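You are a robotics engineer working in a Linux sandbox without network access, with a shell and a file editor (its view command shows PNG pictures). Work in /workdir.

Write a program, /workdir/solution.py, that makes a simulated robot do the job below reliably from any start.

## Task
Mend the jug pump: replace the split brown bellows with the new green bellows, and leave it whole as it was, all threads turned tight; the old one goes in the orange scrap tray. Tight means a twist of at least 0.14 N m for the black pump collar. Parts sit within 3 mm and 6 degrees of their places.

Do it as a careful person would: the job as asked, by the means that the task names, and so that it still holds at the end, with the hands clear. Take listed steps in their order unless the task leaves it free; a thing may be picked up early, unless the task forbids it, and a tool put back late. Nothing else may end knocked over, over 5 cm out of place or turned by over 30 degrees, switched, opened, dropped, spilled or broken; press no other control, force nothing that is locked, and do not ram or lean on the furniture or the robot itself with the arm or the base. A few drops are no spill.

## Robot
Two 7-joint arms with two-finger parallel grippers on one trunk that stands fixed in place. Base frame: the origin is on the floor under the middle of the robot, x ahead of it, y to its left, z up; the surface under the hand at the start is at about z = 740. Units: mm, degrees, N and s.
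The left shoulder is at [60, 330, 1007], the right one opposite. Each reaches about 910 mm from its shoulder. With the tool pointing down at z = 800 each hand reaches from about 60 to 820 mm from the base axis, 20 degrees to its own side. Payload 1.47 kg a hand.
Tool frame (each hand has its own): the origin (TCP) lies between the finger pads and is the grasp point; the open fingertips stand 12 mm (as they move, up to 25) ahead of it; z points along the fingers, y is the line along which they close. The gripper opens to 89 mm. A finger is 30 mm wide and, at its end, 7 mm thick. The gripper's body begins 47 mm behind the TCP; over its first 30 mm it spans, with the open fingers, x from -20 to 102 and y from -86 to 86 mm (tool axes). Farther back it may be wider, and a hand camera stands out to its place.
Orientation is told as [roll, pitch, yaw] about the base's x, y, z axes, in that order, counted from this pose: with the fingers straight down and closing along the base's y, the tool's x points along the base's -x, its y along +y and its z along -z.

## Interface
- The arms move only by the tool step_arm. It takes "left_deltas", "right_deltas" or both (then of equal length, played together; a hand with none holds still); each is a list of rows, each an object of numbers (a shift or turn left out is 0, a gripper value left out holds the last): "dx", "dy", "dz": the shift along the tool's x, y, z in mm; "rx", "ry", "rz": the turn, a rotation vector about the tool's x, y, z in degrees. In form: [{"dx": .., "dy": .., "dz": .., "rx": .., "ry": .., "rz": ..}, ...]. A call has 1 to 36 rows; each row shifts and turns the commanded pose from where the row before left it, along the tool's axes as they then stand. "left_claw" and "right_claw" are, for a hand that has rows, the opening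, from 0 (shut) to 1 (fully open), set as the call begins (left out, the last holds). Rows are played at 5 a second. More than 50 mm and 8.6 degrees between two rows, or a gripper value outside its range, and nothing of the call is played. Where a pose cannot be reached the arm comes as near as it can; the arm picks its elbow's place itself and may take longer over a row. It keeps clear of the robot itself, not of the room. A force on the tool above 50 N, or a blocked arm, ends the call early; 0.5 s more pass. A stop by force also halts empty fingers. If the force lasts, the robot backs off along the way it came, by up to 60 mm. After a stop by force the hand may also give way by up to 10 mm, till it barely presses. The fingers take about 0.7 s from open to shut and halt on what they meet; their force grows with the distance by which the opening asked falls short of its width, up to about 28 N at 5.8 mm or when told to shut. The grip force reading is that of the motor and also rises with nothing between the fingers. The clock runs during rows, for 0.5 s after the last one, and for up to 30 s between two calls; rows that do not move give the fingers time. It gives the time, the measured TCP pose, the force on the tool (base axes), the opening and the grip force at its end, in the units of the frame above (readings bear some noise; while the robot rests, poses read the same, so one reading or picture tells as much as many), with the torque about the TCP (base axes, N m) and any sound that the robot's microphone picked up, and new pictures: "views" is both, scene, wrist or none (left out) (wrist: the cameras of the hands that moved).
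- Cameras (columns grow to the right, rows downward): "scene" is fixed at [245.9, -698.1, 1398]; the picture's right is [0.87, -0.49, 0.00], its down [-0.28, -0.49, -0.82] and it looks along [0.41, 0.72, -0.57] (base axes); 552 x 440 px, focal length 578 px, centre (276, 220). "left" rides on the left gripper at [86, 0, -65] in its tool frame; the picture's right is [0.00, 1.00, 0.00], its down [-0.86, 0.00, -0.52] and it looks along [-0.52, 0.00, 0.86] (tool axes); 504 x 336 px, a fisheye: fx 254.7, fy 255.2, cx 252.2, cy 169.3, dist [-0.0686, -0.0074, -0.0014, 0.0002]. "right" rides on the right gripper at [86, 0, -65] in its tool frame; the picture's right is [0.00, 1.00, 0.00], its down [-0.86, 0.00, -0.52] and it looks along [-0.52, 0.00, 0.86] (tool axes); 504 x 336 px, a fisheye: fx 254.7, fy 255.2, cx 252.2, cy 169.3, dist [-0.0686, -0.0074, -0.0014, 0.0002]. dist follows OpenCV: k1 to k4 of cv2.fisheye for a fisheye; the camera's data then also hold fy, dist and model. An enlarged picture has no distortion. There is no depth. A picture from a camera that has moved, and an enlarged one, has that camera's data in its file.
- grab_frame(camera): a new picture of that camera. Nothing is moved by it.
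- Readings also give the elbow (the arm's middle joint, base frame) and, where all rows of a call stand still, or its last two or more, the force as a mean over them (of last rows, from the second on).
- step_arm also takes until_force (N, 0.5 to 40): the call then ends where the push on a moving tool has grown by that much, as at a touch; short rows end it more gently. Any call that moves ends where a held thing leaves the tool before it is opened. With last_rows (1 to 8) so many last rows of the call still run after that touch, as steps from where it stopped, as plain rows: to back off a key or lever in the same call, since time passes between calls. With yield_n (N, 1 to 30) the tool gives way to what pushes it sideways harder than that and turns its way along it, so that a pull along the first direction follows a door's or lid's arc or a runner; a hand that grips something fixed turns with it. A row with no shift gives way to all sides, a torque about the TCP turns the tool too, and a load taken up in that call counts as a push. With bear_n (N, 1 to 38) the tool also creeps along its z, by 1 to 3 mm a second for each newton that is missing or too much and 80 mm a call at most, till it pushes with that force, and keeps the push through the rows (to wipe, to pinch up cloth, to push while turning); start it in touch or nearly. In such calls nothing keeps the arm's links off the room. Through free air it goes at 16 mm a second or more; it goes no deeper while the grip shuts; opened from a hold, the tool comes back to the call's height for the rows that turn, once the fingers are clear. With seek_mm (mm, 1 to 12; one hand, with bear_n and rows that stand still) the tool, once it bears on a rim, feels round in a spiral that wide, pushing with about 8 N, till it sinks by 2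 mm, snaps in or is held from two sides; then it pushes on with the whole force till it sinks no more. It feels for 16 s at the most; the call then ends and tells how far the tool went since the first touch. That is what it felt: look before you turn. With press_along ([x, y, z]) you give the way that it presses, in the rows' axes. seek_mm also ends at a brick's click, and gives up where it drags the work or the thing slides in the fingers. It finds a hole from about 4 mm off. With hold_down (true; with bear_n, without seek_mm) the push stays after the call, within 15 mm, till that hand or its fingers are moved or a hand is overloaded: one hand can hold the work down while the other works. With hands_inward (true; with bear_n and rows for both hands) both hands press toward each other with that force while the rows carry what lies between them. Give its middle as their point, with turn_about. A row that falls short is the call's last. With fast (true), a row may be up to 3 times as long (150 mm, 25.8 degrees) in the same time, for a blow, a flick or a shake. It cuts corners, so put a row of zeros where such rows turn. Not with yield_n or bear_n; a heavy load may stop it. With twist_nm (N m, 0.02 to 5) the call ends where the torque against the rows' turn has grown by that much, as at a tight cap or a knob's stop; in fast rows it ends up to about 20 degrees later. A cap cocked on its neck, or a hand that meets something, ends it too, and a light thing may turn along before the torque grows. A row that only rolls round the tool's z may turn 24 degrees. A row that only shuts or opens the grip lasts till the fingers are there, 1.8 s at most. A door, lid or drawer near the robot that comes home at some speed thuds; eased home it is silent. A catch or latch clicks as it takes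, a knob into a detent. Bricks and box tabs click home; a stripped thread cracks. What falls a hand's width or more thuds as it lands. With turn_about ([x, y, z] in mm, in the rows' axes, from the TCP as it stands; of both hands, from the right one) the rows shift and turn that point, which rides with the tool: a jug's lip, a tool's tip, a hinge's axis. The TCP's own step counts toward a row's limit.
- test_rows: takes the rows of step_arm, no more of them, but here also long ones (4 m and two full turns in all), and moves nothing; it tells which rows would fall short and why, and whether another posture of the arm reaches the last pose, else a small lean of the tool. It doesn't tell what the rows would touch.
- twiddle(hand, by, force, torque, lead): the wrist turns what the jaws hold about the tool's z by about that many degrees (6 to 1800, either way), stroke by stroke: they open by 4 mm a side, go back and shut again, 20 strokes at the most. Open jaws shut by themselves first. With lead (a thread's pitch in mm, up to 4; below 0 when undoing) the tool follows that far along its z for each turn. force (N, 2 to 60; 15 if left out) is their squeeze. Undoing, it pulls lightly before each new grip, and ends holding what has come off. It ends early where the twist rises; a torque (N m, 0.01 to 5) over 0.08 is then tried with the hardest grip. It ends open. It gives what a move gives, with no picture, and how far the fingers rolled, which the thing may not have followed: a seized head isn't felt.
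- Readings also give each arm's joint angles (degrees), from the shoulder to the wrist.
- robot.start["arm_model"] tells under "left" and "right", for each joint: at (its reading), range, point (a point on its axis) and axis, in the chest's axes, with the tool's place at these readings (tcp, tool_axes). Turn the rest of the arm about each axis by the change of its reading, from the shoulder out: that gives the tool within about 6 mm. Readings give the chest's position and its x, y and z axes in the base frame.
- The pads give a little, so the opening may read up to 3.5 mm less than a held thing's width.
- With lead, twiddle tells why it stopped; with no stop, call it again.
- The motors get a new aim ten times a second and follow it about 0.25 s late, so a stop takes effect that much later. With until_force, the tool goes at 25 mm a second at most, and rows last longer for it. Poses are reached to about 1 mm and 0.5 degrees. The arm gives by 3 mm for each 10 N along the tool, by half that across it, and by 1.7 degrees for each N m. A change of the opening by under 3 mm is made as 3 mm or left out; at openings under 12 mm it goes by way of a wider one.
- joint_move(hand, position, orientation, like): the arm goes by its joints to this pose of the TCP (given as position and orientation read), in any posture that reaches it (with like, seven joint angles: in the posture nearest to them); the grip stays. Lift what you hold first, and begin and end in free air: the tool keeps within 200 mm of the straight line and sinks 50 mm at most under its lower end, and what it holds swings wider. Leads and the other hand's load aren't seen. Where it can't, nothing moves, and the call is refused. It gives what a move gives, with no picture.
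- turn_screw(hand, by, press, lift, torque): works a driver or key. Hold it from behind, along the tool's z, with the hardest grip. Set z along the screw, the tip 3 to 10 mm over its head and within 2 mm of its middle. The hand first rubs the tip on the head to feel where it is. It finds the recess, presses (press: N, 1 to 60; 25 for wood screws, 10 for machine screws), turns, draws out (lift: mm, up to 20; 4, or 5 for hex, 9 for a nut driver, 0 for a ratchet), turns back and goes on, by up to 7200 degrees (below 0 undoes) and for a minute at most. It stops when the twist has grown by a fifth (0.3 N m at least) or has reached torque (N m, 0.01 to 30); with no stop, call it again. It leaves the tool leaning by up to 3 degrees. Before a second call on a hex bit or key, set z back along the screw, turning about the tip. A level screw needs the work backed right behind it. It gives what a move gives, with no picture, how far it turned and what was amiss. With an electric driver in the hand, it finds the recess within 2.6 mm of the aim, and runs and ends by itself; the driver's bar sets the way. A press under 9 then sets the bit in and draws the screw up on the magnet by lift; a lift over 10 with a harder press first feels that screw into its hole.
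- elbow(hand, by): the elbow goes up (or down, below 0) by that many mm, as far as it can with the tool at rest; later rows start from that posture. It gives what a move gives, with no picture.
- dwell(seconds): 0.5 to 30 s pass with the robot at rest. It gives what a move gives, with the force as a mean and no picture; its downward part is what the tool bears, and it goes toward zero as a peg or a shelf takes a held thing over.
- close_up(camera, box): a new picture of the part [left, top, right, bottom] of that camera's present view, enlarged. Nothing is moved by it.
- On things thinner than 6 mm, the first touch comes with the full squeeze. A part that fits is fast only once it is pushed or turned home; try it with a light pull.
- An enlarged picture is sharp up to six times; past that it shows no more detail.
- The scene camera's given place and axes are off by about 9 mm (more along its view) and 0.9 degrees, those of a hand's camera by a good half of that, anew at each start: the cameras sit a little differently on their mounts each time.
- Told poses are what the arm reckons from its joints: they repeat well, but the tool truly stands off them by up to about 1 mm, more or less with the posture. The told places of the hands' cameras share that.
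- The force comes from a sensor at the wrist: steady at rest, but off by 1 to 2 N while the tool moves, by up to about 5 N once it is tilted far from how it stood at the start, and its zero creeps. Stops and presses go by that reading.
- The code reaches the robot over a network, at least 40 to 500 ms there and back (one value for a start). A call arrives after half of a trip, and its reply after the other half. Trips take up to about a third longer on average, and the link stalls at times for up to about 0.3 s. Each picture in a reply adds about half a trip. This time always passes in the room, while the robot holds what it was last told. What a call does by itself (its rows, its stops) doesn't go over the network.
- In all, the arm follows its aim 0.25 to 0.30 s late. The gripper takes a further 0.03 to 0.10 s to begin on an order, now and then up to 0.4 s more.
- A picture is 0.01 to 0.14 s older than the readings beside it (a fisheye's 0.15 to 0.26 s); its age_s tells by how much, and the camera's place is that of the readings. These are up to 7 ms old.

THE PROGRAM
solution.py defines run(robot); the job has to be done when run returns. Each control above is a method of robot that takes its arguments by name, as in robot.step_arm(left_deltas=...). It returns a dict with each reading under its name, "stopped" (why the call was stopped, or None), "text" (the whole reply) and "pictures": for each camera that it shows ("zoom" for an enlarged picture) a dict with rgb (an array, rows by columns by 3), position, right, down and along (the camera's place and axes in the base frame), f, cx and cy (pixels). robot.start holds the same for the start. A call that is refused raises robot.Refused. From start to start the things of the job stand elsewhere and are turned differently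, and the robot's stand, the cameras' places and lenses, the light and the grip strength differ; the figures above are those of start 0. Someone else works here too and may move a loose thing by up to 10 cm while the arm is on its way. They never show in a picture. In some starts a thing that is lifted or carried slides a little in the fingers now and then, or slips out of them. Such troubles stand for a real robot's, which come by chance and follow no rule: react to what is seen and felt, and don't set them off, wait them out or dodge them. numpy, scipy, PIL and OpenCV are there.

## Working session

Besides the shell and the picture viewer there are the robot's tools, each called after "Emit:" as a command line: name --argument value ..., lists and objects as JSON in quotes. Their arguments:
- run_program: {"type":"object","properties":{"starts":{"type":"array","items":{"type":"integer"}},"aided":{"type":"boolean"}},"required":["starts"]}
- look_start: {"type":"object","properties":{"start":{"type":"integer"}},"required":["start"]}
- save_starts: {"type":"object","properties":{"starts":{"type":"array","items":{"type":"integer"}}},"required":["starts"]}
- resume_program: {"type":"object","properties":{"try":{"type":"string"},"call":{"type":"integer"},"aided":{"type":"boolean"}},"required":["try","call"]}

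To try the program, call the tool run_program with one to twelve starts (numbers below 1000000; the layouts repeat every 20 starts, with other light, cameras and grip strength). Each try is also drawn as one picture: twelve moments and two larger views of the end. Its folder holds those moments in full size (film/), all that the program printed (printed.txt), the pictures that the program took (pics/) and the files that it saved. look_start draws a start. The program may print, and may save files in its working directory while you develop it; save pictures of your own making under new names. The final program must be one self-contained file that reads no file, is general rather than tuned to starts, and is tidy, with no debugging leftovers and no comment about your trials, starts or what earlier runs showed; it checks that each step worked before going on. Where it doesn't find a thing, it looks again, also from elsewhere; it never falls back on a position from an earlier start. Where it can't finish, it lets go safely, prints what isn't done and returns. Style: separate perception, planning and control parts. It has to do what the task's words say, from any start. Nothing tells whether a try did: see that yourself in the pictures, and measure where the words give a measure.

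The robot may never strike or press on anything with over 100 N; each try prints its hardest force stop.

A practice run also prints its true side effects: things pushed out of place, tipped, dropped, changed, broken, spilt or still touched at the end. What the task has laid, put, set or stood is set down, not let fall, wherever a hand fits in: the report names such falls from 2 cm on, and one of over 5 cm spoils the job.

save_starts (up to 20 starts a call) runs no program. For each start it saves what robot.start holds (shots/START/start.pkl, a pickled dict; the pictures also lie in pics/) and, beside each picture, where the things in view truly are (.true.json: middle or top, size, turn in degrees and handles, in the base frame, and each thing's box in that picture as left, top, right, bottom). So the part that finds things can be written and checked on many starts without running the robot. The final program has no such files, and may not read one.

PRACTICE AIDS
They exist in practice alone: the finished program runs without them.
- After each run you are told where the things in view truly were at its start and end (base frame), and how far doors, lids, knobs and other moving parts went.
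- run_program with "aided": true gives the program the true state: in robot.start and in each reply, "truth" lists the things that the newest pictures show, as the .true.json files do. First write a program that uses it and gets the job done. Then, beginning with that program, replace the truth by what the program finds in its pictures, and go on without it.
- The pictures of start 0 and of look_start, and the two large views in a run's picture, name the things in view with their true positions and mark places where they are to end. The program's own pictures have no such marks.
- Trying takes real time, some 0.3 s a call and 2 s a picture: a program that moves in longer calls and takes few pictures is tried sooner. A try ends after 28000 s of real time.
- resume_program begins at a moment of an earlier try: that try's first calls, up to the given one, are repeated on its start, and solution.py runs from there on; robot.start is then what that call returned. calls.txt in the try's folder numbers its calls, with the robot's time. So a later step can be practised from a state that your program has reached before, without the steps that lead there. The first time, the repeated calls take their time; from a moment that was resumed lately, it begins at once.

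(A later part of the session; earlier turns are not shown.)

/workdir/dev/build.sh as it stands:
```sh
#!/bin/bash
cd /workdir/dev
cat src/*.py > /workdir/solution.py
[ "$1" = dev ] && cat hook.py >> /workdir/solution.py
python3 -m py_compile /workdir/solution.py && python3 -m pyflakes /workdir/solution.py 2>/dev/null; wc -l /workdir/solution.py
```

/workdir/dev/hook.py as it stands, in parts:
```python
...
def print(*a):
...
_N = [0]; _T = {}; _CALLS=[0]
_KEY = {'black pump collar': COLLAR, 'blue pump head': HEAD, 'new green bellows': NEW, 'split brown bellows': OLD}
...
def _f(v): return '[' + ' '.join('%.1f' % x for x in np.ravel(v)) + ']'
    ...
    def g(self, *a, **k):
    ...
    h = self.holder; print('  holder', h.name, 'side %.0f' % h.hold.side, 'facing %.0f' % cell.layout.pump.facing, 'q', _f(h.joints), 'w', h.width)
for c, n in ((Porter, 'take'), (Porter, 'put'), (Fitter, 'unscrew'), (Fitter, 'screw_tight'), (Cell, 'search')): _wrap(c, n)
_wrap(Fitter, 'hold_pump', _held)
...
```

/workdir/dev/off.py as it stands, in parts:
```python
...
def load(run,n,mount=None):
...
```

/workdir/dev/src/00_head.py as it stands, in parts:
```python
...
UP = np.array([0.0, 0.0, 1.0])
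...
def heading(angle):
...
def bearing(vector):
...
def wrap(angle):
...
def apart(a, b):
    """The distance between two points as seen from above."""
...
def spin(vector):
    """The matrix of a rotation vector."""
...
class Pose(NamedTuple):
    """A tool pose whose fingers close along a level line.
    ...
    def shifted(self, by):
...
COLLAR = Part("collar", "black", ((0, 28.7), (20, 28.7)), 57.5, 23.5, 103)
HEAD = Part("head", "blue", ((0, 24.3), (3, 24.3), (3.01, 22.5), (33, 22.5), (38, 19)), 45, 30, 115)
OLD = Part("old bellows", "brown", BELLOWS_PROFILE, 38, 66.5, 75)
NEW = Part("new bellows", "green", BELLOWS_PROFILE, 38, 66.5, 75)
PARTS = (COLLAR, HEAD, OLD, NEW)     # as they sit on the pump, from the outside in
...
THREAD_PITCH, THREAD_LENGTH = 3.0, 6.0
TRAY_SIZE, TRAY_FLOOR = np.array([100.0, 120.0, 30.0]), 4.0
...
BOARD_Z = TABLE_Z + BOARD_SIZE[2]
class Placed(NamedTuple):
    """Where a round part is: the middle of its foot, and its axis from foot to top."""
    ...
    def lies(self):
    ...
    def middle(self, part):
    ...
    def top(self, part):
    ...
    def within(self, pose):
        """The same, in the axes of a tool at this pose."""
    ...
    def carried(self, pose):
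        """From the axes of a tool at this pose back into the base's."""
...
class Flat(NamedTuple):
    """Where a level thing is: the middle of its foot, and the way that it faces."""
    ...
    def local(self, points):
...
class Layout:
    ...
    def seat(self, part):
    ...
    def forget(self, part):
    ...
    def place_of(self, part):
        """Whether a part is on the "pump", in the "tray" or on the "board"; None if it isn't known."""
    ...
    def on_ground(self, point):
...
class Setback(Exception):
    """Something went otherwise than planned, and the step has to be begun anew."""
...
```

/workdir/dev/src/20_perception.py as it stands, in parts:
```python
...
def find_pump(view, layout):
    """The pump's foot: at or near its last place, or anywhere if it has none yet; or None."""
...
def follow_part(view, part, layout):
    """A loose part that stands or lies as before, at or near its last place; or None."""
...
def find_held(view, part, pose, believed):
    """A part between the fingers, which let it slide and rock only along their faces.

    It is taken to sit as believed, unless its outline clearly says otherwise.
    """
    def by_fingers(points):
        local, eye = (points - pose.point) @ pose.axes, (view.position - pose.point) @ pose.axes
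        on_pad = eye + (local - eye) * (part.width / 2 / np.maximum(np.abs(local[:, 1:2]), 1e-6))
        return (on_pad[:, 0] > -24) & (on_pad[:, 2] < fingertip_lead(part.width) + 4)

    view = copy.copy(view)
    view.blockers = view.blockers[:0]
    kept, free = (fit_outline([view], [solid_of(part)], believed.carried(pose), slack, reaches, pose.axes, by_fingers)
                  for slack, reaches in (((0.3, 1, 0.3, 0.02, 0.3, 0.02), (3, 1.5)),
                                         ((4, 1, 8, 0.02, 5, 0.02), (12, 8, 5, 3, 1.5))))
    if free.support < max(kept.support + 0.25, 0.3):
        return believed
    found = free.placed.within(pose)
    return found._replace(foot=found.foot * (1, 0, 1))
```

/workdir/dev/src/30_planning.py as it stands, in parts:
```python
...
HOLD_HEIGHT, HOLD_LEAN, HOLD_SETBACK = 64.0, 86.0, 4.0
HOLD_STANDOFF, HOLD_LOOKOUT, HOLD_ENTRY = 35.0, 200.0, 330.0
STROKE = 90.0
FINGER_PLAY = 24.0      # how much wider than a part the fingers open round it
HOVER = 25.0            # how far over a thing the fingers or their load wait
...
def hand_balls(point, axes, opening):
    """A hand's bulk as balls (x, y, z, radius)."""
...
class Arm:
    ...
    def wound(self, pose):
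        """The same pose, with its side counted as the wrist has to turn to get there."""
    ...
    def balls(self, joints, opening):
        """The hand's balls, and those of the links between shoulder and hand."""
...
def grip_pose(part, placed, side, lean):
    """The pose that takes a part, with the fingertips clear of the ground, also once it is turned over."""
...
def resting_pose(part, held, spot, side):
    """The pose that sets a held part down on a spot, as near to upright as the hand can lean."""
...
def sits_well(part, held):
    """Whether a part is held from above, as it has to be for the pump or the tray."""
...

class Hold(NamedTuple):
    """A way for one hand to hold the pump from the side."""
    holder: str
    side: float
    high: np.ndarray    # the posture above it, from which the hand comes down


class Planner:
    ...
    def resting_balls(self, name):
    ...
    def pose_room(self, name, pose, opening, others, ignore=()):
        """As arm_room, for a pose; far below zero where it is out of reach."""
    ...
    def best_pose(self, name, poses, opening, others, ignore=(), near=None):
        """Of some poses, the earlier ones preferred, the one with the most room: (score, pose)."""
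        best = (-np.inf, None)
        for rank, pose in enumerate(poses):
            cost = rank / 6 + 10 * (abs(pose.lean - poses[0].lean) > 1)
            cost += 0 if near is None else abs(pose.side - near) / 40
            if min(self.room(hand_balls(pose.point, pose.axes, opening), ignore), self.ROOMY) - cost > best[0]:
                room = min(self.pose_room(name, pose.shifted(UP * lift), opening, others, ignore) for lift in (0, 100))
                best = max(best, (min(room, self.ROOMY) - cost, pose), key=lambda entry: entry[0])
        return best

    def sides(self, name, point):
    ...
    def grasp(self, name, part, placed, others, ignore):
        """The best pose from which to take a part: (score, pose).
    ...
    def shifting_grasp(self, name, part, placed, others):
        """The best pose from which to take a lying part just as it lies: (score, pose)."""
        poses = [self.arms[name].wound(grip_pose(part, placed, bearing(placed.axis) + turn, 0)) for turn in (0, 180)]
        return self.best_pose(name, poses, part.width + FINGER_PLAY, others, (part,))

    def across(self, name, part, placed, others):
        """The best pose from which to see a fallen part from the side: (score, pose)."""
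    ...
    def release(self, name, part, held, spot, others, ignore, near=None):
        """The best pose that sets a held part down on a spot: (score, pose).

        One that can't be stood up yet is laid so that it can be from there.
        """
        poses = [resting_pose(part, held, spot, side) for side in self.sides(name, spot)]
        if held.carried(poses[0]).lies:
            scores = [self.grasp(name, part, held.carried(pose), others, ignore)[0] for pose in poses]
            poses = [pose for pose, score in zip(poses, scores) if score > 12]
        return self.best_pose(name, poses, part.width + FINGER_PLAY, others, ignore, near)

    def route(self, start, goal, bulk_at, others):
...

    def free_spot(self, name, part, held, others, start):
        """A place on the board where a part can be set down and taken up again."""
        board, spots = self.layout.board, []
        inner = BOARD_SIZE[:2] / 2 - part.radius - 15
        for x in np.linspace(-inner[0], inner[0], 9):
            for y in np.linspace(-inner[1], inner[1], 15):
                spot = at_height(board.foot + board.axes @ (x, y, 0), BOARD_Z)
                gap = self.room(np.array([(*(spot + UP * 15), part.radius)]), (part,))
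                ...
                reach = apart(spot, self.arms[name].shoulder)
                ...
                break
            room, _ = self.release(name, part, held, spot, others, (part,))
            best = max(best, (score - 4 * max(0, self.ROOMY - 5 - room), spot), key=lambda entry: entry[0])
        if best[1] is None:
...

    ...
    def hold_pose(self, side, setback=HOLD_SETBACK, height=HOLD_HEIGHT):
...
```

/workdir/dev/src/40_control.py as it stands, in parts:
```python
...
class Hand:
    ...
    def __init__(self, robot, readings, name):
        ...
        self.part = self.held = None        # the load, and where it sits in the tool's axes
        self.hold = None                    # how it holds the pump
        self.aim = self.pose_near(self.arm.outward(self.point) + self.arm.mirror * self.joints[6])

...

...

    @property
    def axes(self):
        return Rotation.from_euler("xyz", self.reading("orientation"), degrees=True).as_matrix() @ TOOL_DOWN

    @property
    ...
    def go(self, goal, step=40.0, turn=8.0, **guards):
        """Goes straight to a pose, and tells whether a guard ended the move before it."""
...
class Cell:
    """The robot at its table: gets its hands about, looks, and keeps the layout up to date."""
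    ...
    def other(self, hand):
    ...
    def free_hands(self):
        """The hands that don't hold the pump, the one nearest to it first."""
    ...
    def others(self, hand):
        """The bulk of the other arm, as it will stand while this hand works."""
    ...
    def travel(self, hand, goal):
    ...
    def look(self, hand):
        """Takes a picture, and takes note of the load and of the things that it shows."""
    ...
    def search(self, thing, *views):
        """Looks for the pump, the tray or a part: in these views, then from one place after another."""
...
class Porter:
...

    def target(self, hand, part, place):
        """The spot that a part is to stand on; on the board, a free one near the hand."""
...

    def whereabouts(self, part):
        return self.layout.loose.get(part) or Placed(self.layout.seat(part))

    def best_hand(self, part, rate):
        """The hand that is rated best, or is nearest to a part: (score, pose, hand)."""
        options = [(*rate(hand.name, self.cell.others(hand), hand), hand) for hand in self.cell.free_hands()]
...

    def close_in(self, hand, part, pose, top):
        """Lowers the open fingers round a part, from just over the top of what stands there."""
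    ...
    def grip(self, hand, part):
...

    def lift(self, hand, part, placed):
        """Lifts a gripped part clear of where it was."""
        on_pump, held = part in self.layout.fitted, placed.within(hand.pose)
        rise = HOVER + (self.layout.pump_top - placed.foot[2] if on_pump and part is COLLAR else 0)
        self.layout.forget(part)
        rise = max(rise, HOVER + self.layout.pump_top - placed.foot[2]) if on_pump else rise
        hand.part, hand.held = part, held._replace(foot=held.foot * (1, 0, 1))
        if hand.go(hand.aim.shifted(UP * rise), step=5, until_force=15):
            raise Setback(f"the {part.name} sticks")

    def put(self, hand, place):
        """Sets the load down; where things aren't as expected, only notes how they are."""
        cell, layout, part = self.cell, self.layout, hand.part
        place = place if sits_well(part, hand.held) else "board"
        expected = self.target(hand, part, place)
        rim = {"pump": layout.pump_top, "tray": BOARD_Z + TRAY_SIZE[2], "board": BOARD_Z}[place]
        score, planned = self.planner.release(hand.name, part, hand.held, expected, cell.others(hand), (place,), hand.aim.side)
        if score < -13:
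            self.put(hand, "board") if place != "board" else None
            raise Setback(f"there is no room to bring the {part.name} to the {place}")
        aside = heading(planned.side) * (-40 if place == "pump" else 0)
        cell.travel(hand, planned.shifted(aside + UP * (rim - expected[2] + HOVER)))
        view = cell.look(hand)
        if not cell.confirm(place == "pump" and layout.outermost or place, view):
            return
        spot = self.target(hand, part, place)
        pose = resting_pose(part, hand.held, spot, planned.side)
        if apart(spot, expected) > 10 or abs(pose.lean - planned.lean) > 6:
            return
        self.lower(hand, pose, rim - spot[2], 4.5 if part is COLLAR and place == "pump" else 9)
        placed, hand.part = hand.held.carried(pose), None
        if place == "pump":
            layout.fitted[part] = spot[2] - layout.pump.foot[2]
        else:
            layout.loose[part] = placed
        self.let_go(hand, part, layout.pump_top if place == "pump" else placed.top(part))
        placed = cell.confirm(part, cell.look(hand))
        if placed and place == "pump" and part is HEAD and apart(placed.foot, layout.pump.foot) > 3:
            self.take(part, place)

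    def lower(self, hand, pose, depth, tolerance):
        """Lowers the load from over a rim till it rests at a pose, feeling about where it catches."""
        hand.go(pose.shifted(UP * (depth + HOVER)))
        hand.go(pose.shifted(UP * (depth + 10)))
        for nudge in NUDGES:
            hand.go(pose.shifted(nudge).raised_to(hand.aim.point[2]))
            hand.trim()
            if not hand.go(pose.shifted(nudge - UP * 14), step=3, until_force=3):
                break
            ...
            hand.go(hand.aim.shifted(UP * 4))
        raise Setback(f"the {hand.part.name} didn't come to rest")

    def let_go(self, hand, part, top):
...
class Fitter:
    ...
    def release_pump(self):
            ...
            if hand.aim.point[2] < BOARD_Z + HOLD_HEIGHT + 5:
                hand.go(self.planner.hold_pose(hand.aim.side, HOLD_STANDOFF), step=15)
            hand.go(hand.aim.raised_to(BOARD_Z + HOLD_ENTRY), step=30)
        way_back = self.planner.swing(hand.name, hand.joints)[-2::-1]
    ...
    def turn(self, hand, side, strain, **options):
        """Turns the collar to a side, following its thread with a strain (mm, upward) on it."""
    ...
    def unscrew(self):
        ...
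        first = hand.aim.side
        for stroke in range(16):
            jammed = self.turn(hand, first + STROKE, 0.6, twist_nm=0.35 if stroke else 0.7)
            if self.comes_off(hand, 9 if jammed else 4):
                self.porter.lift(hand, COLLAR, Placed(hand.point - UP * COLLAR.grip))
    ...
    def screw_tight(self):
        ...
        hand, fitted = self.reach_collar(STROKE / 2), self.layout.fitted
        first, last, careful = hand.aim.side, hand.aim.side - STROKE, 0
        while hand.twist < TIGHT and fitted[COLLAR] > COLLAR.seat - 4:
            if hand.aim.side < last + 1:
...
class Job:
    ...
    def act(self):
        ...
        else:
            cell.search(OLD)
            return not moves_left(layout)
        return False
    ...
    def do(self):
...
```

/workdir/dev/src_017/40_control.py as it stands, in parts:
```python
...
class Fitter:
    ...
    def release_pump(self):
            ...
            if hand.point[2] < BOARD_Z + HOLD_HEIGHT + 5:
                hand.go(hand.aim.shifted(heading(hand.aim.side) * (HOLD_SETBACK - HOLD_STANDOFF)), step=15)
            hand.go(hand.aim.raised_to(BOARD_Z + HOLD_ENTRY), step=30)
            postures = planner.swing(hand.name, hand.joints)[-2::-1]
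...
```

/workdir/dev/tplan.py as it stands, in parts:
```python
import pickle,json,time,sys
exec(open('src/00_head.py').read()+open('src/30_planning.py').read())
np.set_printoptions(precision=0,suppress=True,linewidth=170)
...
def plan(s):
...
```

```bash
cd /workdir/dev; python3 - <<'E'
def sub(path, old, new):
    s=open(path).read()
    assert s.count(old)==1, (path, s.count(old), old[:60])
    open(path,'w').write(s.replace(old,new))
H='src/00_head.py'; P='src/30_planning.py'; C='src/40_control.py'
sub(H,'''    @property
    def outermost(self):''','''    def whereabouts(self, part):
        return self.loose.get(part) or Placed(self.seat(part))

    @property
    def outermost(self):''')
sub(P,'''        """Of some poses, the earlier ones preferred, the one with the most room: (score, pose)."""
        best = (-np.inf, None)
        for rank, pose in enumerate(poses):
            cost = rank / 6 + 10 * (abs(pose.lean - poses[0].lean) > 1)
            cost += 0 if near is None else abs(pose.side - near) / 40
            if min(self.room(hand_balls(pose.point, pose.axes, opening), ignore), self.ROOMY) - cost > best[0]:
                room = min(self.pose_room(name, pose.shifted(UP * lift), opening, others, ignore) for lift in (0, 100))
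                best = max(best, (min(room, self.ROOMY) - cost, pose), key=lambda entry: entry[0])
        return best
''','''        """Of some poses, the earlier ones preferred, the one with the most room."""
        best = Choice()
        for rank, pose in enumerate(poses):
            cost = rank / 6 + 10 * (abs(pose.lean - poses[0].lean) > 1)
            cost += 0 if near is None else abs(pose.side - near) / 40
            room = min(self.room(hand_balls(pose.point, pose.axes, opening), ignore), self.ROOMY)
            for lift in (0, 100):
                if room > -3 and room - cost > best.score:
                    room = min(room, self.pose_room(name, pose.shifted(UP * lift), opening, others, ignore))
            if room > -3 and room - cost > best.score:
                best = Choice(room - cost, pose)
        return best
''')
sub(P,'''class Hold(NamedTuple):''','''class Choice(NamedTuple):
    """A pose and how good it is, in mm of room; with no pose, none will do."""
    score: float = -np.inf
    pose: Pose = None


class Hold(NamedTuple):''')
s=open(P).read().replace(': (score, pose).','.'); open(P,'w').write(s)
sub(P,'''            scores = [self.grasp(name, part, held.carried(pose), others, ignore)[0] for pose in poses]
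            poses = [pose for pose, score in zip(poses, scores) if score > 12]
        return self.best_pose(name, poses, part.width + FINGER_PLAY, others, ignore, near)
''','''            poses = [pose for pose in poses if self.grasp(name, part, held.carried(pose), others, ignore).score > 12]
        return self.best_pose(name, poses, part.width + FINGER_PLAY, others, ignore, near)

    def fetch(self, name, part, place, others):
        """The best pose from which to take a part, rated also for setting it down at a place.

        One that lies where it can't be turned up is taken as it lies.
        """
        placed = self.layout.whereabouts(part)
        choice = self.grasp(name, part, placed, others, (part, self.layout.place_of(part)))
        if placed.lies and choice.score < 3:
            shifting = self.shifting_grasp(name, part, placed, others)
            return shifting._replace(score=shifting.score - 50) if shifting.score > choice.score else choice
        held = choice.pose and placed.within(choice.pose)
        if held and place != "board" and sits_well(part, held):
            release = self.release(name, part, held, self.fixed_spot(part, place), others, (part, place))
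            return choice._replace(score=min(choice.score, release.score))
        return choice
''')
sub(P,'''    def free_spot(self, name, part, held, others, start):
        """A place on the board where a part can be set down and taken up again."""''','''    def fixed_spot(self, part, place):
        """The spot that a part is to stand on in the tray or on the pump."""
        if place == "tray":
            return self.layout.tray.foot + UP * TRAY_FLOOR
        return self.layout.pump.foot + UP * (part.seat + (THREAD_LENGTH if part is COLLAR else 0))

    def free_spot(self, name, part, held, others, start):
        """A spot on the board where a part can be set down and taken up again."""''')
sub(P,"            room, _ = self.release(name, part, held, spot, others, (part,))\n","            room = self.release(name, part, held, spot, others, (part,)).score\n")

s=open(C).read()
a=s.index('    def target(self'); b=s.index('    def close_in(self')
s=s[:a]+'''    def best_hand(self, part, choose):
        """The hand with the best choice of pose, or the one nearest to a part, and that pose."""
        foot = self.layout.whereabouts(part).foot
        choices = {hand: choose(hand.name, self.cell.others(hand)) for hand in self.cell.free_hands()}
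        hand = max(choices, key=lambda hand: choices[hand].score - apart(hand.point, foot) / 60)
        return hand, choices[hand].pose if choices[hand].score > -np.inf else None

    def examine(self, part):
        """Looks at a fallen part from near, where its outline tells which end is which."""
        placed = self.layout.whereabouts(part)
        hand, pose = self.best_hand(part, lambda name, others: self.planner.across(name, part, placed, others))
        if pose:
            self.cell.travel(hand, pose)
            self.cell.search(part, self.cell.look(hand))

    def take(self, part, place):
        """Takes a part up; where it isn't as expected, only notes how it is."""
        cell, layout = self.cell, self.layout
        if not layout.whereabouts(part).stands:
            self.examine(part)
        expected = layout.whereabouts(part)
        hand, pose = self.best_hand(part, lambda name, others: self.planner.fetch(name, part, place, others))
        if not pose:
            cell.search(part)
            raise Setback(f"no hand has room to take the {part.name}")
        cell.travel(hand, pose.shifted(UP * (HOVER + 35)))
        placed = cell.confirm(part, cell.look(hand))
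        if placed and apart(placed.foot, expected.foot) < 12 and placed.axis @ expected.axis > 0.97:
            turned = wrap(bearing(placed.axis) - bearing(expected.axis)) if placed.lies else 0.0
            self.close_in(hand, part, grip_pose(part, placed, pose.side + turned, pose.lean), placed.top(part))
            self.grip(hand, part)
            self.lift(hand, part, placed)

'''+s[b:]
a=s.index('    def lift(self, hand'); b=s.index('    def lower(self')
s=s[:a]+'''    def lift(self, hand, part, placed):
        """Lifts a gripped part clear of where it was."""
        on_pump, held = part in self.layout.fitted, placed.within(hand.pose)
        hand.part, hand.held = part, held._replace(foot=held.foot * (1, 0, 1))
        self.layout.forget(part)
        depth = self.layout.pump_top - placed.foot[2] if on_pump else 0.0
        if hand.go(hand.aim.shifted(UP * (depth + HOVER)), step=5, until_force=15):
            raise Setback(f"the {part.name} sticks")

    def spot(self, hand, place):
        if place == "board":
            return self.planner.free_spot(hand.name, hand.part, hand.held, self.cell.others(hand), hand.point)
        return self.planner.fixed_spot(hand.part, place)

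    def approach(self, hand, place):
        """Carries the load over a place and looks: the pose that sets it down and its depth
        under the rim there, or None if things aren't as expected."""
        cell, layout, part = self.cell, self.layout, hand.part
        expected = self.spot(hand, place)
        depth = {"pump": layout.pump_top, "tray": BOARD_Z + TRAY_SIZE[2], "board": BOARD_Z}[place] - expected[2]
        planned = self.planner.release(hand.name, part, hand.held, expected, cell.others(hand), (place,), hand.aim.side).pose
        if not planned:
            raise Setback(f"there is no room to bring the {part.name} to the {place}")
        aside = heading(planned.side) * (-40 if place == "pump" else 0)
        cell.travel(hand, planned.shifted(aside + UP * (depth + HOVER)))
        base = (layout.outermost or place) if place == "pump" else place
        if not cell.confirm(base, cell.look(hand)):
            return None
        spot = self.spot(hand, place)
        pose = resting_pose(part, hand.held, spot, planned.side)
        return (pose, depth) if apart(spot, expected) < 10 and abs(pose.lean - planned.lean) < 6 else None

    def put(self, hand, place):
        """Sets the load down, on the board if it sits badly in the fingers, and sees that it stays."""
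        cell, layout, part = self.cell, self.layout, hand.part
        place = place if sits_well(part, hand.held) else "board"
        way = self.approach(hand, place)
        if not way:
            return
        self.lower(hand, *way, tolerance=4.5 if (part, place) == (COLLAR, "pump") else 9)
        placed, hand.part = hand.held.carried(way[0]), None
        if place == "pump":
            layout.fitted[part] = placed.foot[2] - layout.pump.foot[2]
        else:
            layout.loose[part] = placed
        self.let_go(hand, part, layout.pump_top if place == "pump" else placed.top(part))
        placed = cell.confirm(part, cell.look(hand))
        if placed and (part, place) == (HEAD, "pump") and apart(placed.foot, layout.pump.foot) > 3:
            self.take(part, place)

'''+s[b:]
open(C,'w').write(s)
sub(C,"                hand.go(self.planner.hold_pose(hand.aim.side, HOLD_STANDOFF), step=15)\n","                hand.go(hand.aim.shifted(heading(hand.aim.side) * (HOLD_SETBACK - HOLD_STANDOFF)), step=15)\n")
sub(C,'''        for stroke in range(16):
            jammed = self.turn(hand, first + STROKE, 0.6, twist_nm=0.35 if stroke else 0.7)
''','''        for _ in range(16):
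            seated = self.layout.fitted[COLLAR] < COLLAR.seat + 0.5
            jammed = self.turn(hand, first + STROKE, 0.6, twist_nm=0.7 if seated else 0.35)
''')
sub(C,"hand.aim.side - STROKE, 0\n","hand.aim.side - STROKE, 2\n")
sub(C,'''            cell.search(OLD)
''','''            cell.search("tray")
            cell.search(OLD)
''')
# hook
K='hook.py'
sub(K,"for c, n in ((Porter, 'take'),","for c, n in ((Porter, 'take'), (Porter, 'examine'),")
E
cat >> hook.py <<'E'
_conf = Cell.confirm
def confirm(self, thing, view):
    r = _conf(self, thing, view)
    if thing in self.layout.fitted and r: print('   fitted', thing.name, _f(r.foot - self.layout.seat(thing)))
    return r
Cell.confirm = confirm
_po = Cell.pick_out
def pick_out(self, part, view):
    r = _po(self, part, view); t = _T.get({p: k for k, p in _KEY.items()}[part])
    w = self.layout.whereabouts(part) if r else None
    print('   pick_out v%d' % _N[0], part.name, r and (self.layout.place_of(part), _f(w.middle(part)), _f(w.axis)), 'true', t and (t['centre'], t['tilt'])); return r
Cell.pick_out = pick_out
E
./build.sh dev
cat > /tmp/a.py <<'E'
exec(open('/workdir/dev/off.py').read())
K={'black pump collar':COLLAR,'blue pump head':HEAD,'new green bellows':NEW,'split brown bellows':OLD}
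bad=0; t0=time.time(); nseen=0
for s in (0,1,3,4,5,6,7,8,9,10,11,12):
    for f in sorted(glob.glob(f'/workdir/runs/017_start{s}/v*.pkl'))[10:]:
        n=int(f[-7:-4]); v,L,d=load(f'017_start{s}',n); T=d['truth']
        if s==5 and n>22: L.loose[COLLAR]=Placed(np.array([299,-170.3,748]))
        if d['part']:
            part=PARTS[d['part']]; pose=Pose(*d['pose']); b=Placed(*d['held'])
            if (s,n) not in ((11,31),(11,32)):
              h=find_held(v,part,pose,b); t=T[[k for k in K if K[k] is part][0]]
              e=(h.carried(pose).middle(part)-t['centre'])@pose.axes
              if h is not b or np.abs(e).max()>2: print(s,n,'held',part.name,h is b,h.foot,e,round(h.carried(pose).tilt,1))
        foot=find_pump(v,L)
        if foot is not None:
            if apart(foot,L.pump.foot)>10: print(s,n,'pump jump',foot-L.pump.foot)
            L.pump=Flat(foot,L.pump.facing)
        elif d['pose'][2]>80 or apart(d['pose'][0],L.pump.foot)<50: print(s,n,'pump missed')
        for k,part in K.items():
            if part in L.loose:
                p=follow_part(v,part,L)
                if p and k in T and apart(p.middle(part),T[k]['centre'])>10: print(s,n,part.name,'err',p.middle(part)-T[k]['centre'])
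                if p and k not in T: print(s,n,part.name,'seen but not in truth',p.foot-L.loose[part].foot)
                if not p and apart(d['pose'][0],L.loose[part].foot)<20: print(s,n,part.name,'missed')
                nseen+=bool(p)
print(nseen,time.time()-t0)
E
python3 /tmp/a.py
```

```text
1818 /workdir/solution.py
1 15 pump jump [ -3.  -10.3   0. ]
3 22 old bellows err [  0.5 -17.3  -0. ]
4 14 held collar False [ 0.5 -0.  18.9] [ 0.6 -0.4  0.1] 1.0
4 15 pump jump [-6.  -9.9  0. ]
5 14 pump jump [ 3.7  9.5 -0. ]
7 26 collar err [ 15.5 -12.9   0. ]
8 26 held head True [ 0.7  0.  30.2] [0.6 0.6 2.1] 0.0
9 23 held new bellows True [ 0.4  0.  66.5] [-0.  -0.1 -4. ] 0.2
9 28 old bellows err [ -9.  -19.9   0. ]
11 14 new bellows err [10.2  0.6 -0. ]
395 44.978044748306274
```

```bash
cd /workdir/dev; wc -l src/*; cat > /tmp/a.py <<'E'
exec(open('/workdir/dev/off.py').read())
code=open('/workdir/dev/src/20_perception.py').read()
exec(code.replace("    if free.support < max(kept.support + 0.25, 0.3):","    return kept,free\n    if 0:"))
K={'black pump collar':COLLAR,'blue pump head':HEAD,'new green bellows':NEW,'split brown bellows':OLD}
R=[]
for s in (0,1,3,5,6,7,8,9,10,11,12):
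    for f in sorted(glob.glob(f'/workdir/runs/017_start{s}/v*.pkl'))[10:]:
        n=int(f[-7:-4]); d=pickle.load(open(f,'rb'))
        if not d['part'] or (s,n) in ((11,31),(11,32),(9,23)): continue
        v,L,d=load(f'017_start{s}',n)
        part=PARTS[d['part']]; pose=Pose(*d['pose']); b=Placed(*d['held'])
        for k,(dx,dz,tl) in enumerate(((0,0,0),(0,4,0),(0,-4,0),(0,8,0),(4,0,0),(-4,0,0),(0,0,10),(0,0,-10))):
            Rm=spin((0,tl,0)); g=Placed(Rm@(b.foot+(dx,0,dz)-(0,0,12))+(0,0,12),Rm@b.axis)
            kept,free=find_held(v,part,pose,g); h=free.placed.within(pose)
            R.append((PARTS_L:=part.name[:3],k,kept.support,free.support,np.linalg.norm((h.middle(part)-g.middle(part))[[0,2]]),np.degrees(np.arccos(min(1,h.axis@g.axis))),*(h.foot-b.foot)[[0,2]],np.degrees(np.arccos(min(1,h.axis@b.axis)))))
pickle.dump(R,open('/tmp/held.pkl','wb'))
np.set_printoptions(precision=2)
for p in ('col','hea','old','new'):
    for k in range(8):
        a=np.array([r[2:] for r in R if r[:2]==(p,k)]); gain=a[:,1]-a[:,0]
        print(p,k,len(a),'gain',np.percentile(gain,(0,50,100)),'free',np.percentile(a[:,1],(0,50)),'move',np.percentile(a[:,2],(0,100)),'turn',np.percentile(a[:,3],(0,100)),'err',np.abs(a[:,4:]).max(0),np.median(np.abs(a[:,4:]),0))
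E
python3 /tmp/a.py
```

```text
  239 src/00_head.py
  430 src/20_perception.py
  421 src/30_planning.py
  632 src/40_control.py
 1722 total
col 0 22 gain [-0.03  0.    0.1 ] free [0.32 0.67] move [0.18 5.74] turn [0.14 5.58] err [3.98 5.08 5.58] [0.51 0.39 1.03]
col 1 22 gain [0.31 0.39 0.77] free [0.34 0.67] move [3.08 9.34] turn [0.04 5.75] err [1.71 5.   5.75] [0.45 0.38 0.89]
col 2 22 gain [0.02 0.39 0.77] free [0.39 0.68] move [ 1.68 22.94] turn [ 0.1  10.83] err [19.09  5.22 10.83] [0.55 0.49 1.23]
col 3 22 gain [0.31 0.6  1.  ] free [0.31 0.66] move [ 6.89 13.11] turn [0.02 5.91] err [1.62 4.9  5.91] [0.48 0.37 0.85]
col 4 22 gain [0.17 0.43 0.61] free [0.29 0.66] move [3.03 5.46] turn [0.09 5.  ] err [2.11 5.39 5.  ] [0.51 0.64 1.31]
col 5 22 gain [0.16 0.41 0.58] free [0.35 0.68] move [ 2.86 18.15] turn [ 0.03 10.67] err [19.44  5.35 10.67] [0.57 0.43 0.65]
col 6 22 gain [0.04 0.28 0.7 ] free [0.35 0.68] move [ 0.02 19.45] turn [ 2.37 11.87] err [16.66  6.39 12.37] [0.74 0.68 2.1 ]
col 7 22 gain [0.02 0.23 0.63] free [0.31 0.64] move [0.29 6.56] turn [ 0.99 11.  ] err [3.13 5.93 9.01] [0.8  1.04 1.19]
hea 0 20 gain [-0.02  0.    0.03] free [0.63 0.98] move [0.49 2.63] turn [0.19 3.16] err [0.88 2.21 3.16] [0.45 1.17 1.89]
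hea 1 20 gain [0.21 0.58 0.87] free [0.48 0.98] move [1.99 6.36] turn [0.19 3.5 ] err [0.88 2.71 3.5 ] [0.45 1.19 2.12]
hea 2 20 gain [-0.03  0.55  0.83] free [0.64 0.98] move [2.3  4.07] turn [0.   3.13] err [0.89 2.22 3.13] [0.51 1.18 1.91]
hea 3 20 gain [0.34 0.85 0.91] free [0.48 0.98] move [ 5.37 10.28] turn [0.17 3.34] err [0.87 2.86 3.34] [0.5  1.19 2.11]
hea 4 20 gain [0.17 0.72 0.84] free [0.45 0.98] move [2.42 3.88] turn [0.12 3.28] err [0.88 2.25 3.28] [0.45 1.19 1.88]
hea 5 20 gain [0.35 0.45 0.56] free [0.56 0.98] move [3.7 5.9] turn [0.19 3.04] err [0.88 2.19 3.04] [0.44 1.18 1.95]
hea 6 20 gain [-0.    0.27  0.45] free [0.47 0.99] move [0.69 5.01] turn [ 3.52 10.9 ] err [1.34 4.33 6.48] [0.81 1.19 0.49]
hea 7 20 gain [-0.03  0.2   0.34] free [0.67 0.98] move [0.55 4.5 ] turn [3.62 8.17] err [1.57 3.38 6.38] [0.33 1.32 4.55]
old 0 12 gain [-0.02  0.    0.01] free [0.93 0.99] move [0.37 2.06] turn [0.3  1.41] err [0.78 1.77 1.41] [0.58 0.59 0.83]
old 1 12 gain [0.22 0.32 0.37] free [0.93 0.98] move [4.25 6.05] turn [0.31 1.6 ] err [0.78 1.92 1.6 ] [0.58 0.63 0.8 ]
old 2 12 gain [0.18 0.22 0.23] free [0.93 0.98] move [2.49 4.17] turn [0.33 1.36] err [0.78 1.75 1.36] [0.58 0.56 0.84]
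old 3 12 gain [0.39 0.42 0.43] free [0.93 0.98] move [8.11 9.99] turn [0.29 1.61] err [0.78 1.92 1.61] [0.59 0.61 0.82]
old 4 12 gain [0.21 0.46 0.64] free [0.93 0.98] move [3.3  5.33] turn [0.43 1.75] err [0.77 2.02 1.75] [0.58 0.72 0.96]
old 5 12 gain [-0.    0.19  0.3 ] free [0.93 0.98] move [2.59 5.11] turn [0.23 1.45] err [0.79 1.59 1.45] [0.59 0.53 0.7 ]
old 6 12 gain [0.4  0.55 0.61] free [0.93 0.98] move [3.17 5.41] turn [ 8.37 11.19] err [0.73 1.76 1.63] [0.54 0.54 0.56]
old 7 12 gain [0.39 0.48 0.53] free [0.93 0.99] move [2.64 5.53] turn [ 8.25 11.2 ] err [0.8  1.99 1.75] [0.61 0.7  1.1 ]
new 0 9 gain [-0.01  0.01  0.08] free [0.76 0.98] move [0.73 2.6 ] turn [0.07 2.28] err [0.76 2.07 2.28] [0.44 0.95 0.67]
new 1 9 gain [0.13 0.35 0.41] free [0.78 0.98] move [4.48 6.25] turn [0.13 2.46] err [0.98 1.99 2.46] [0.44 0.93 0.87]
new 2 9 gain [0.   0.2  0.28] free [0.75 0.98] move [1.96 3.34] turn [0.02 2.35] err [0.82 2.22 2.35] [0.42 1.12 0.62]
new 3 9 gain [0.21 0.4  0.48] free [0.79 0.98] move [ 8.33 10.09] turn [0.11 2.38] err [1.15 1.94 2.38] [0.34 0.88 1.62]
new 4 9 gain [0.19 0.41 0.54] free [0.78 0.98] move [2.86 4.41] turn [0.28 2.54] err [0.86 2.04 2.54] [0.41 1.04 1.06]
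new 5 9 gain [0.06 0.3  0.49] free [0.75 0.98] move [3.26 6.1 ] turn [0.03 2.31] err [0.77 2.08 2.31] [0.44 0.9  0.57]
new 6 9 gain [0.44 0.54 0.63] free [0.78 0.96] move [2.76 4.46] turn [ 9.72 11.74] err [0.84 2.26 1.74] [0.39 0.93 0.51]
new 7 9 gain [0.47 0.51 0.61] free [0.78 0.97] move [3.52 6.06] turn [7.44 9.53] err [1.13 2.   2.56] [0.46 1.05 1.26]
```

```bash
cd /workdir/dev; python3 - <<'E'
def sub(path, old, new):
    s=open(path).read()
    assert s.count(old)==1, (path, s.count(old), old[:60])
    open(path,'w').write(s.replace(old,new))
V='src/20_perception.py'; C='src/40_control.py'
sub(V,"max(kept.support + 0.25, 0.3)","max(kept.support + 0.14, 0.3)")
sub(C,'''        hand.go(pose.shifted(UP * (depth + HOVER)))
        hand.go(pose.shifted(UP * (depth + 10)))
''','''        hand.go(pose.shifted(UP * (depth + HOVER - 8)))
''')
sub(C,"pose.shifted(nudge - UP * 14)","pose.shifted(nudge - UP * 16)")
sub(C,'''        raise Setback(f"the {hand.part.name} didn't come to rest")''','''        hand.unsure = True
        raise Setback(f"the {hand.part.name} didn't come to rest")''')
sub(C,'''        self.hold = None                    # how it holds the pump
''','''        self.unsure = False                 # whether the load has failed to go where it should
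        self.hold = None                    # how it holds the pump
''')
sub(C,"        hand.part, hand.held = part, held._replace(foot=held.foot * (1, 0, 1))\n","        hand.part, hand.held, hand.unsure = part, held._replace(foot=held.foot * (1, 0, 1)), False\n")
sub(C,'place = place if sits_well(part, hand.held) else "board"','place = place if sits_well(part, hand.held) and not hand.unsure else "board"')
sub(C,'''        self.lower(hand, *way, tolerance=4.5 if (part, place) == (COLLAR, "pump") else 9)''','''        self.lower(hand, *way, tolerance=15 if place != "pump" else 4.5 if part is COLLAR else 9)''')
E
./build.sh dev
cat > /tmp/a.py <<'E'
import os; os.chdir('/workdir/dev')
exec(open('tplan.py').read().split("if __name__")[0])
rng=np.random.default_rng(0); from collections import Counter
C=Counter(); t0=time.time()
for trial in range(120):
    s=trial%20; P,L=plan(s); L.fitted={}
    part=(NEW,HEAD,COLLAR)[trial%3]
    if part is NEW: del L.loose[NEW]
    while True:
        pt=L.pump.foot+heading(rng.uniform(0,360))*rng.uniform(60,200)
        kind=rng.choice(['lie','lie','stand','upside']) if part is not NEW else 'lie'
        ax={'lie':heading(rng.uniform(0,360)),'stand':UP,'upside':-UP}[kind]
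        mid=L.on_ground(pt)+UP*(part.radius if kind=='lie' else part.height/2); pl=Placed(mid-ax*part.height/2,ax)
        if P.room(pl.balls(part))>2 and L.board.local(pt)[0]>-150: break
    L.loose[part]=pl; log=[]
    for step in range(5):
        ch={n:P.fetch(n,part,'pump',P.resting_balls(P.other(n))) for n in P.arms}; n=max(ch,key=lambda n:ch[n].score); c=ch[n]
        if c.score==-np.inf: log.append('NOGRASP'); break
        held=L.loose.pop(part).within(c.pose); log.append('%.0f'%c.pose.lean)
        if sits_well(part,held): log.append('ok'); break
        oth=P.resting_balls(P.other(n))
        try: spot=P.free_spot(n,part,held,oth,c.pose.point)
        except Setback: log.append('NOSPOT'); break
        r=P.release(n,part,held,spot,oth,('board',)); L.loose[part]=held.carried(r.pose)
    C[(part.name,kind,' '.join(log))]+=1
    if log[-1]!='ok': print(s,part.name,kind,log,'dist',round(apart(mid,L.pump.foot)),L.place_of(part),L.board.local(mid))
for k in sorted(C): print(k,C[k])
print(time.time()-t0)
E
python3 /tmp/a.py
```

```text
1819 /workdir/solution.py
8 collar lie ['NOGRASP'] dist 88 board [-85.  55.  37.]
0 collar lie ['NOGRASP'] dist 92 board [105.  12.  37.]
1 new bellows lie ['NOGRASP'] dist 80 board [-40. -58.  27.]
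4 collar lie ['NOGRASP'] dist 131 board [108.  21.  37.]
6 head lie ['NOGRASP'] dist 73 board [-142.    8.   24.]
1 head lie ['NOGRASP'] dist 72 board [-97. -60.  32.]
2 collar lie ['NOGRASP'] dist 66 board [-53.  72.  37.]
12 new bellows lie ['NOGRASP'] dist 87 board [-102.  -72.   27.]
4 new bellows lie ['NOGRASP'] dist 62 board [-20. 113.  27.]
16 new bellows lie ['NOGRASP'] dist 81 board [ 3. 82. 27.]
18 collar lie ['NOGRASP'] dist 78 board [-98. -65.  37.]
18 head lie ['NOGRASP'] dist 151 tray [  52. -155.   36.]
('collar', np.str_('lie'), '0 50 0 ok') 8
('collar', np.str_('lie'), '50 0 ok') 6
('collar', np.str_('lie'), 'NOGRASP') 5
('collar', np.str_('stand'), '-20 0 ok') 4
('collar', np.str_('stand'), '0 ok') 7
('collar', np.str_('upside'), '50 50 0 ok') 10
('head', np.str_('lie'), '-35 0 ok') 1
('head', np.str_('lie'), '0 50 0 ok') 4
('head', np.str_('lie'), '50 0 ok') 6
('head', np.str_('lie'), 'NOGRASP') 3
('head', np.str_('stand'), '0 ok') 17
('head', np.str_('upside'), '50 -35 0 ok') 2
('head', np.str_('upside'), '50 50 0 ok') 7
('new bellows', 'lie', '-35 0 ok') 4
('new bellows', 'lie', '0 -35 0 ok') 1
('new bellows', 'lie', '0 50 0 ok') 12
('new bellows', 'lie', '50 0 ok') 19
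('new bellows', 'lie', 'NOGRASP') 4
32.105079650878906
```

```bash
cd /workdir/dev; python3 - <<'E'
def sub(path, old, new):
    s=open(path).read()
    assert s.count(old)==1, (path, s.count(old), old[:60])
    open(path,'w').write(s.replace(old,new))
P='src/30_planning.py'
sub(P,'''        poses = [self.arms[name].wound(grip_pose(part, placed, bearing(placed.axis) + turn, 0)) for turn in (0, 180)]
''','''        poses = [self.arms[name].wound(grip_pose(part, placed, bearing(placed.axis) + turn, lean))
                 for lean in (0, 25, -25, 45) for turn in (0, 180)]
''')
E
./build.sh dev; python3 /tmp/a.py | grep -v "ok')"
```

```text
1820 /workdir/solution.py
0 collar lie ['NOGRASP'] dist 92 board [105.  12.  37.]
1 new bellows lie ['NOGRASP'] dist 80 board [-40. -58.  27.]
1 head lie ['25', 'NOSPOT'] dist 72 None [-97. -60.  32.]
2 collar lie ['NOGRASP'] dist 66 board [-53.  72.  37.]
4 new bellows lie ['NOGRASP'] dist 62 board [-20. 113.  27.]
16 new bellows lie ['NOGRASP'] dist 81 board [ 3. 82. 27.]
14 new bellows lie ['25', 'NOSPOT'] dist 124 None [91. -6. 27.]
18 head lie ['NOGRASP'] dist 151 tray [  52. -155.   36.]
('collar', np.str_('lie'), 'NOGRASP') 2
('head', np.str_('lie'), '25 NOSPOT') 1
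('head', np.str_('lie'), 'NOGRASP') 1
('new bellows', 'lie', '25 NOSPOT') 1
('new bellows', 'lie', 'NOGRASP') 3
41.89638876914978
```

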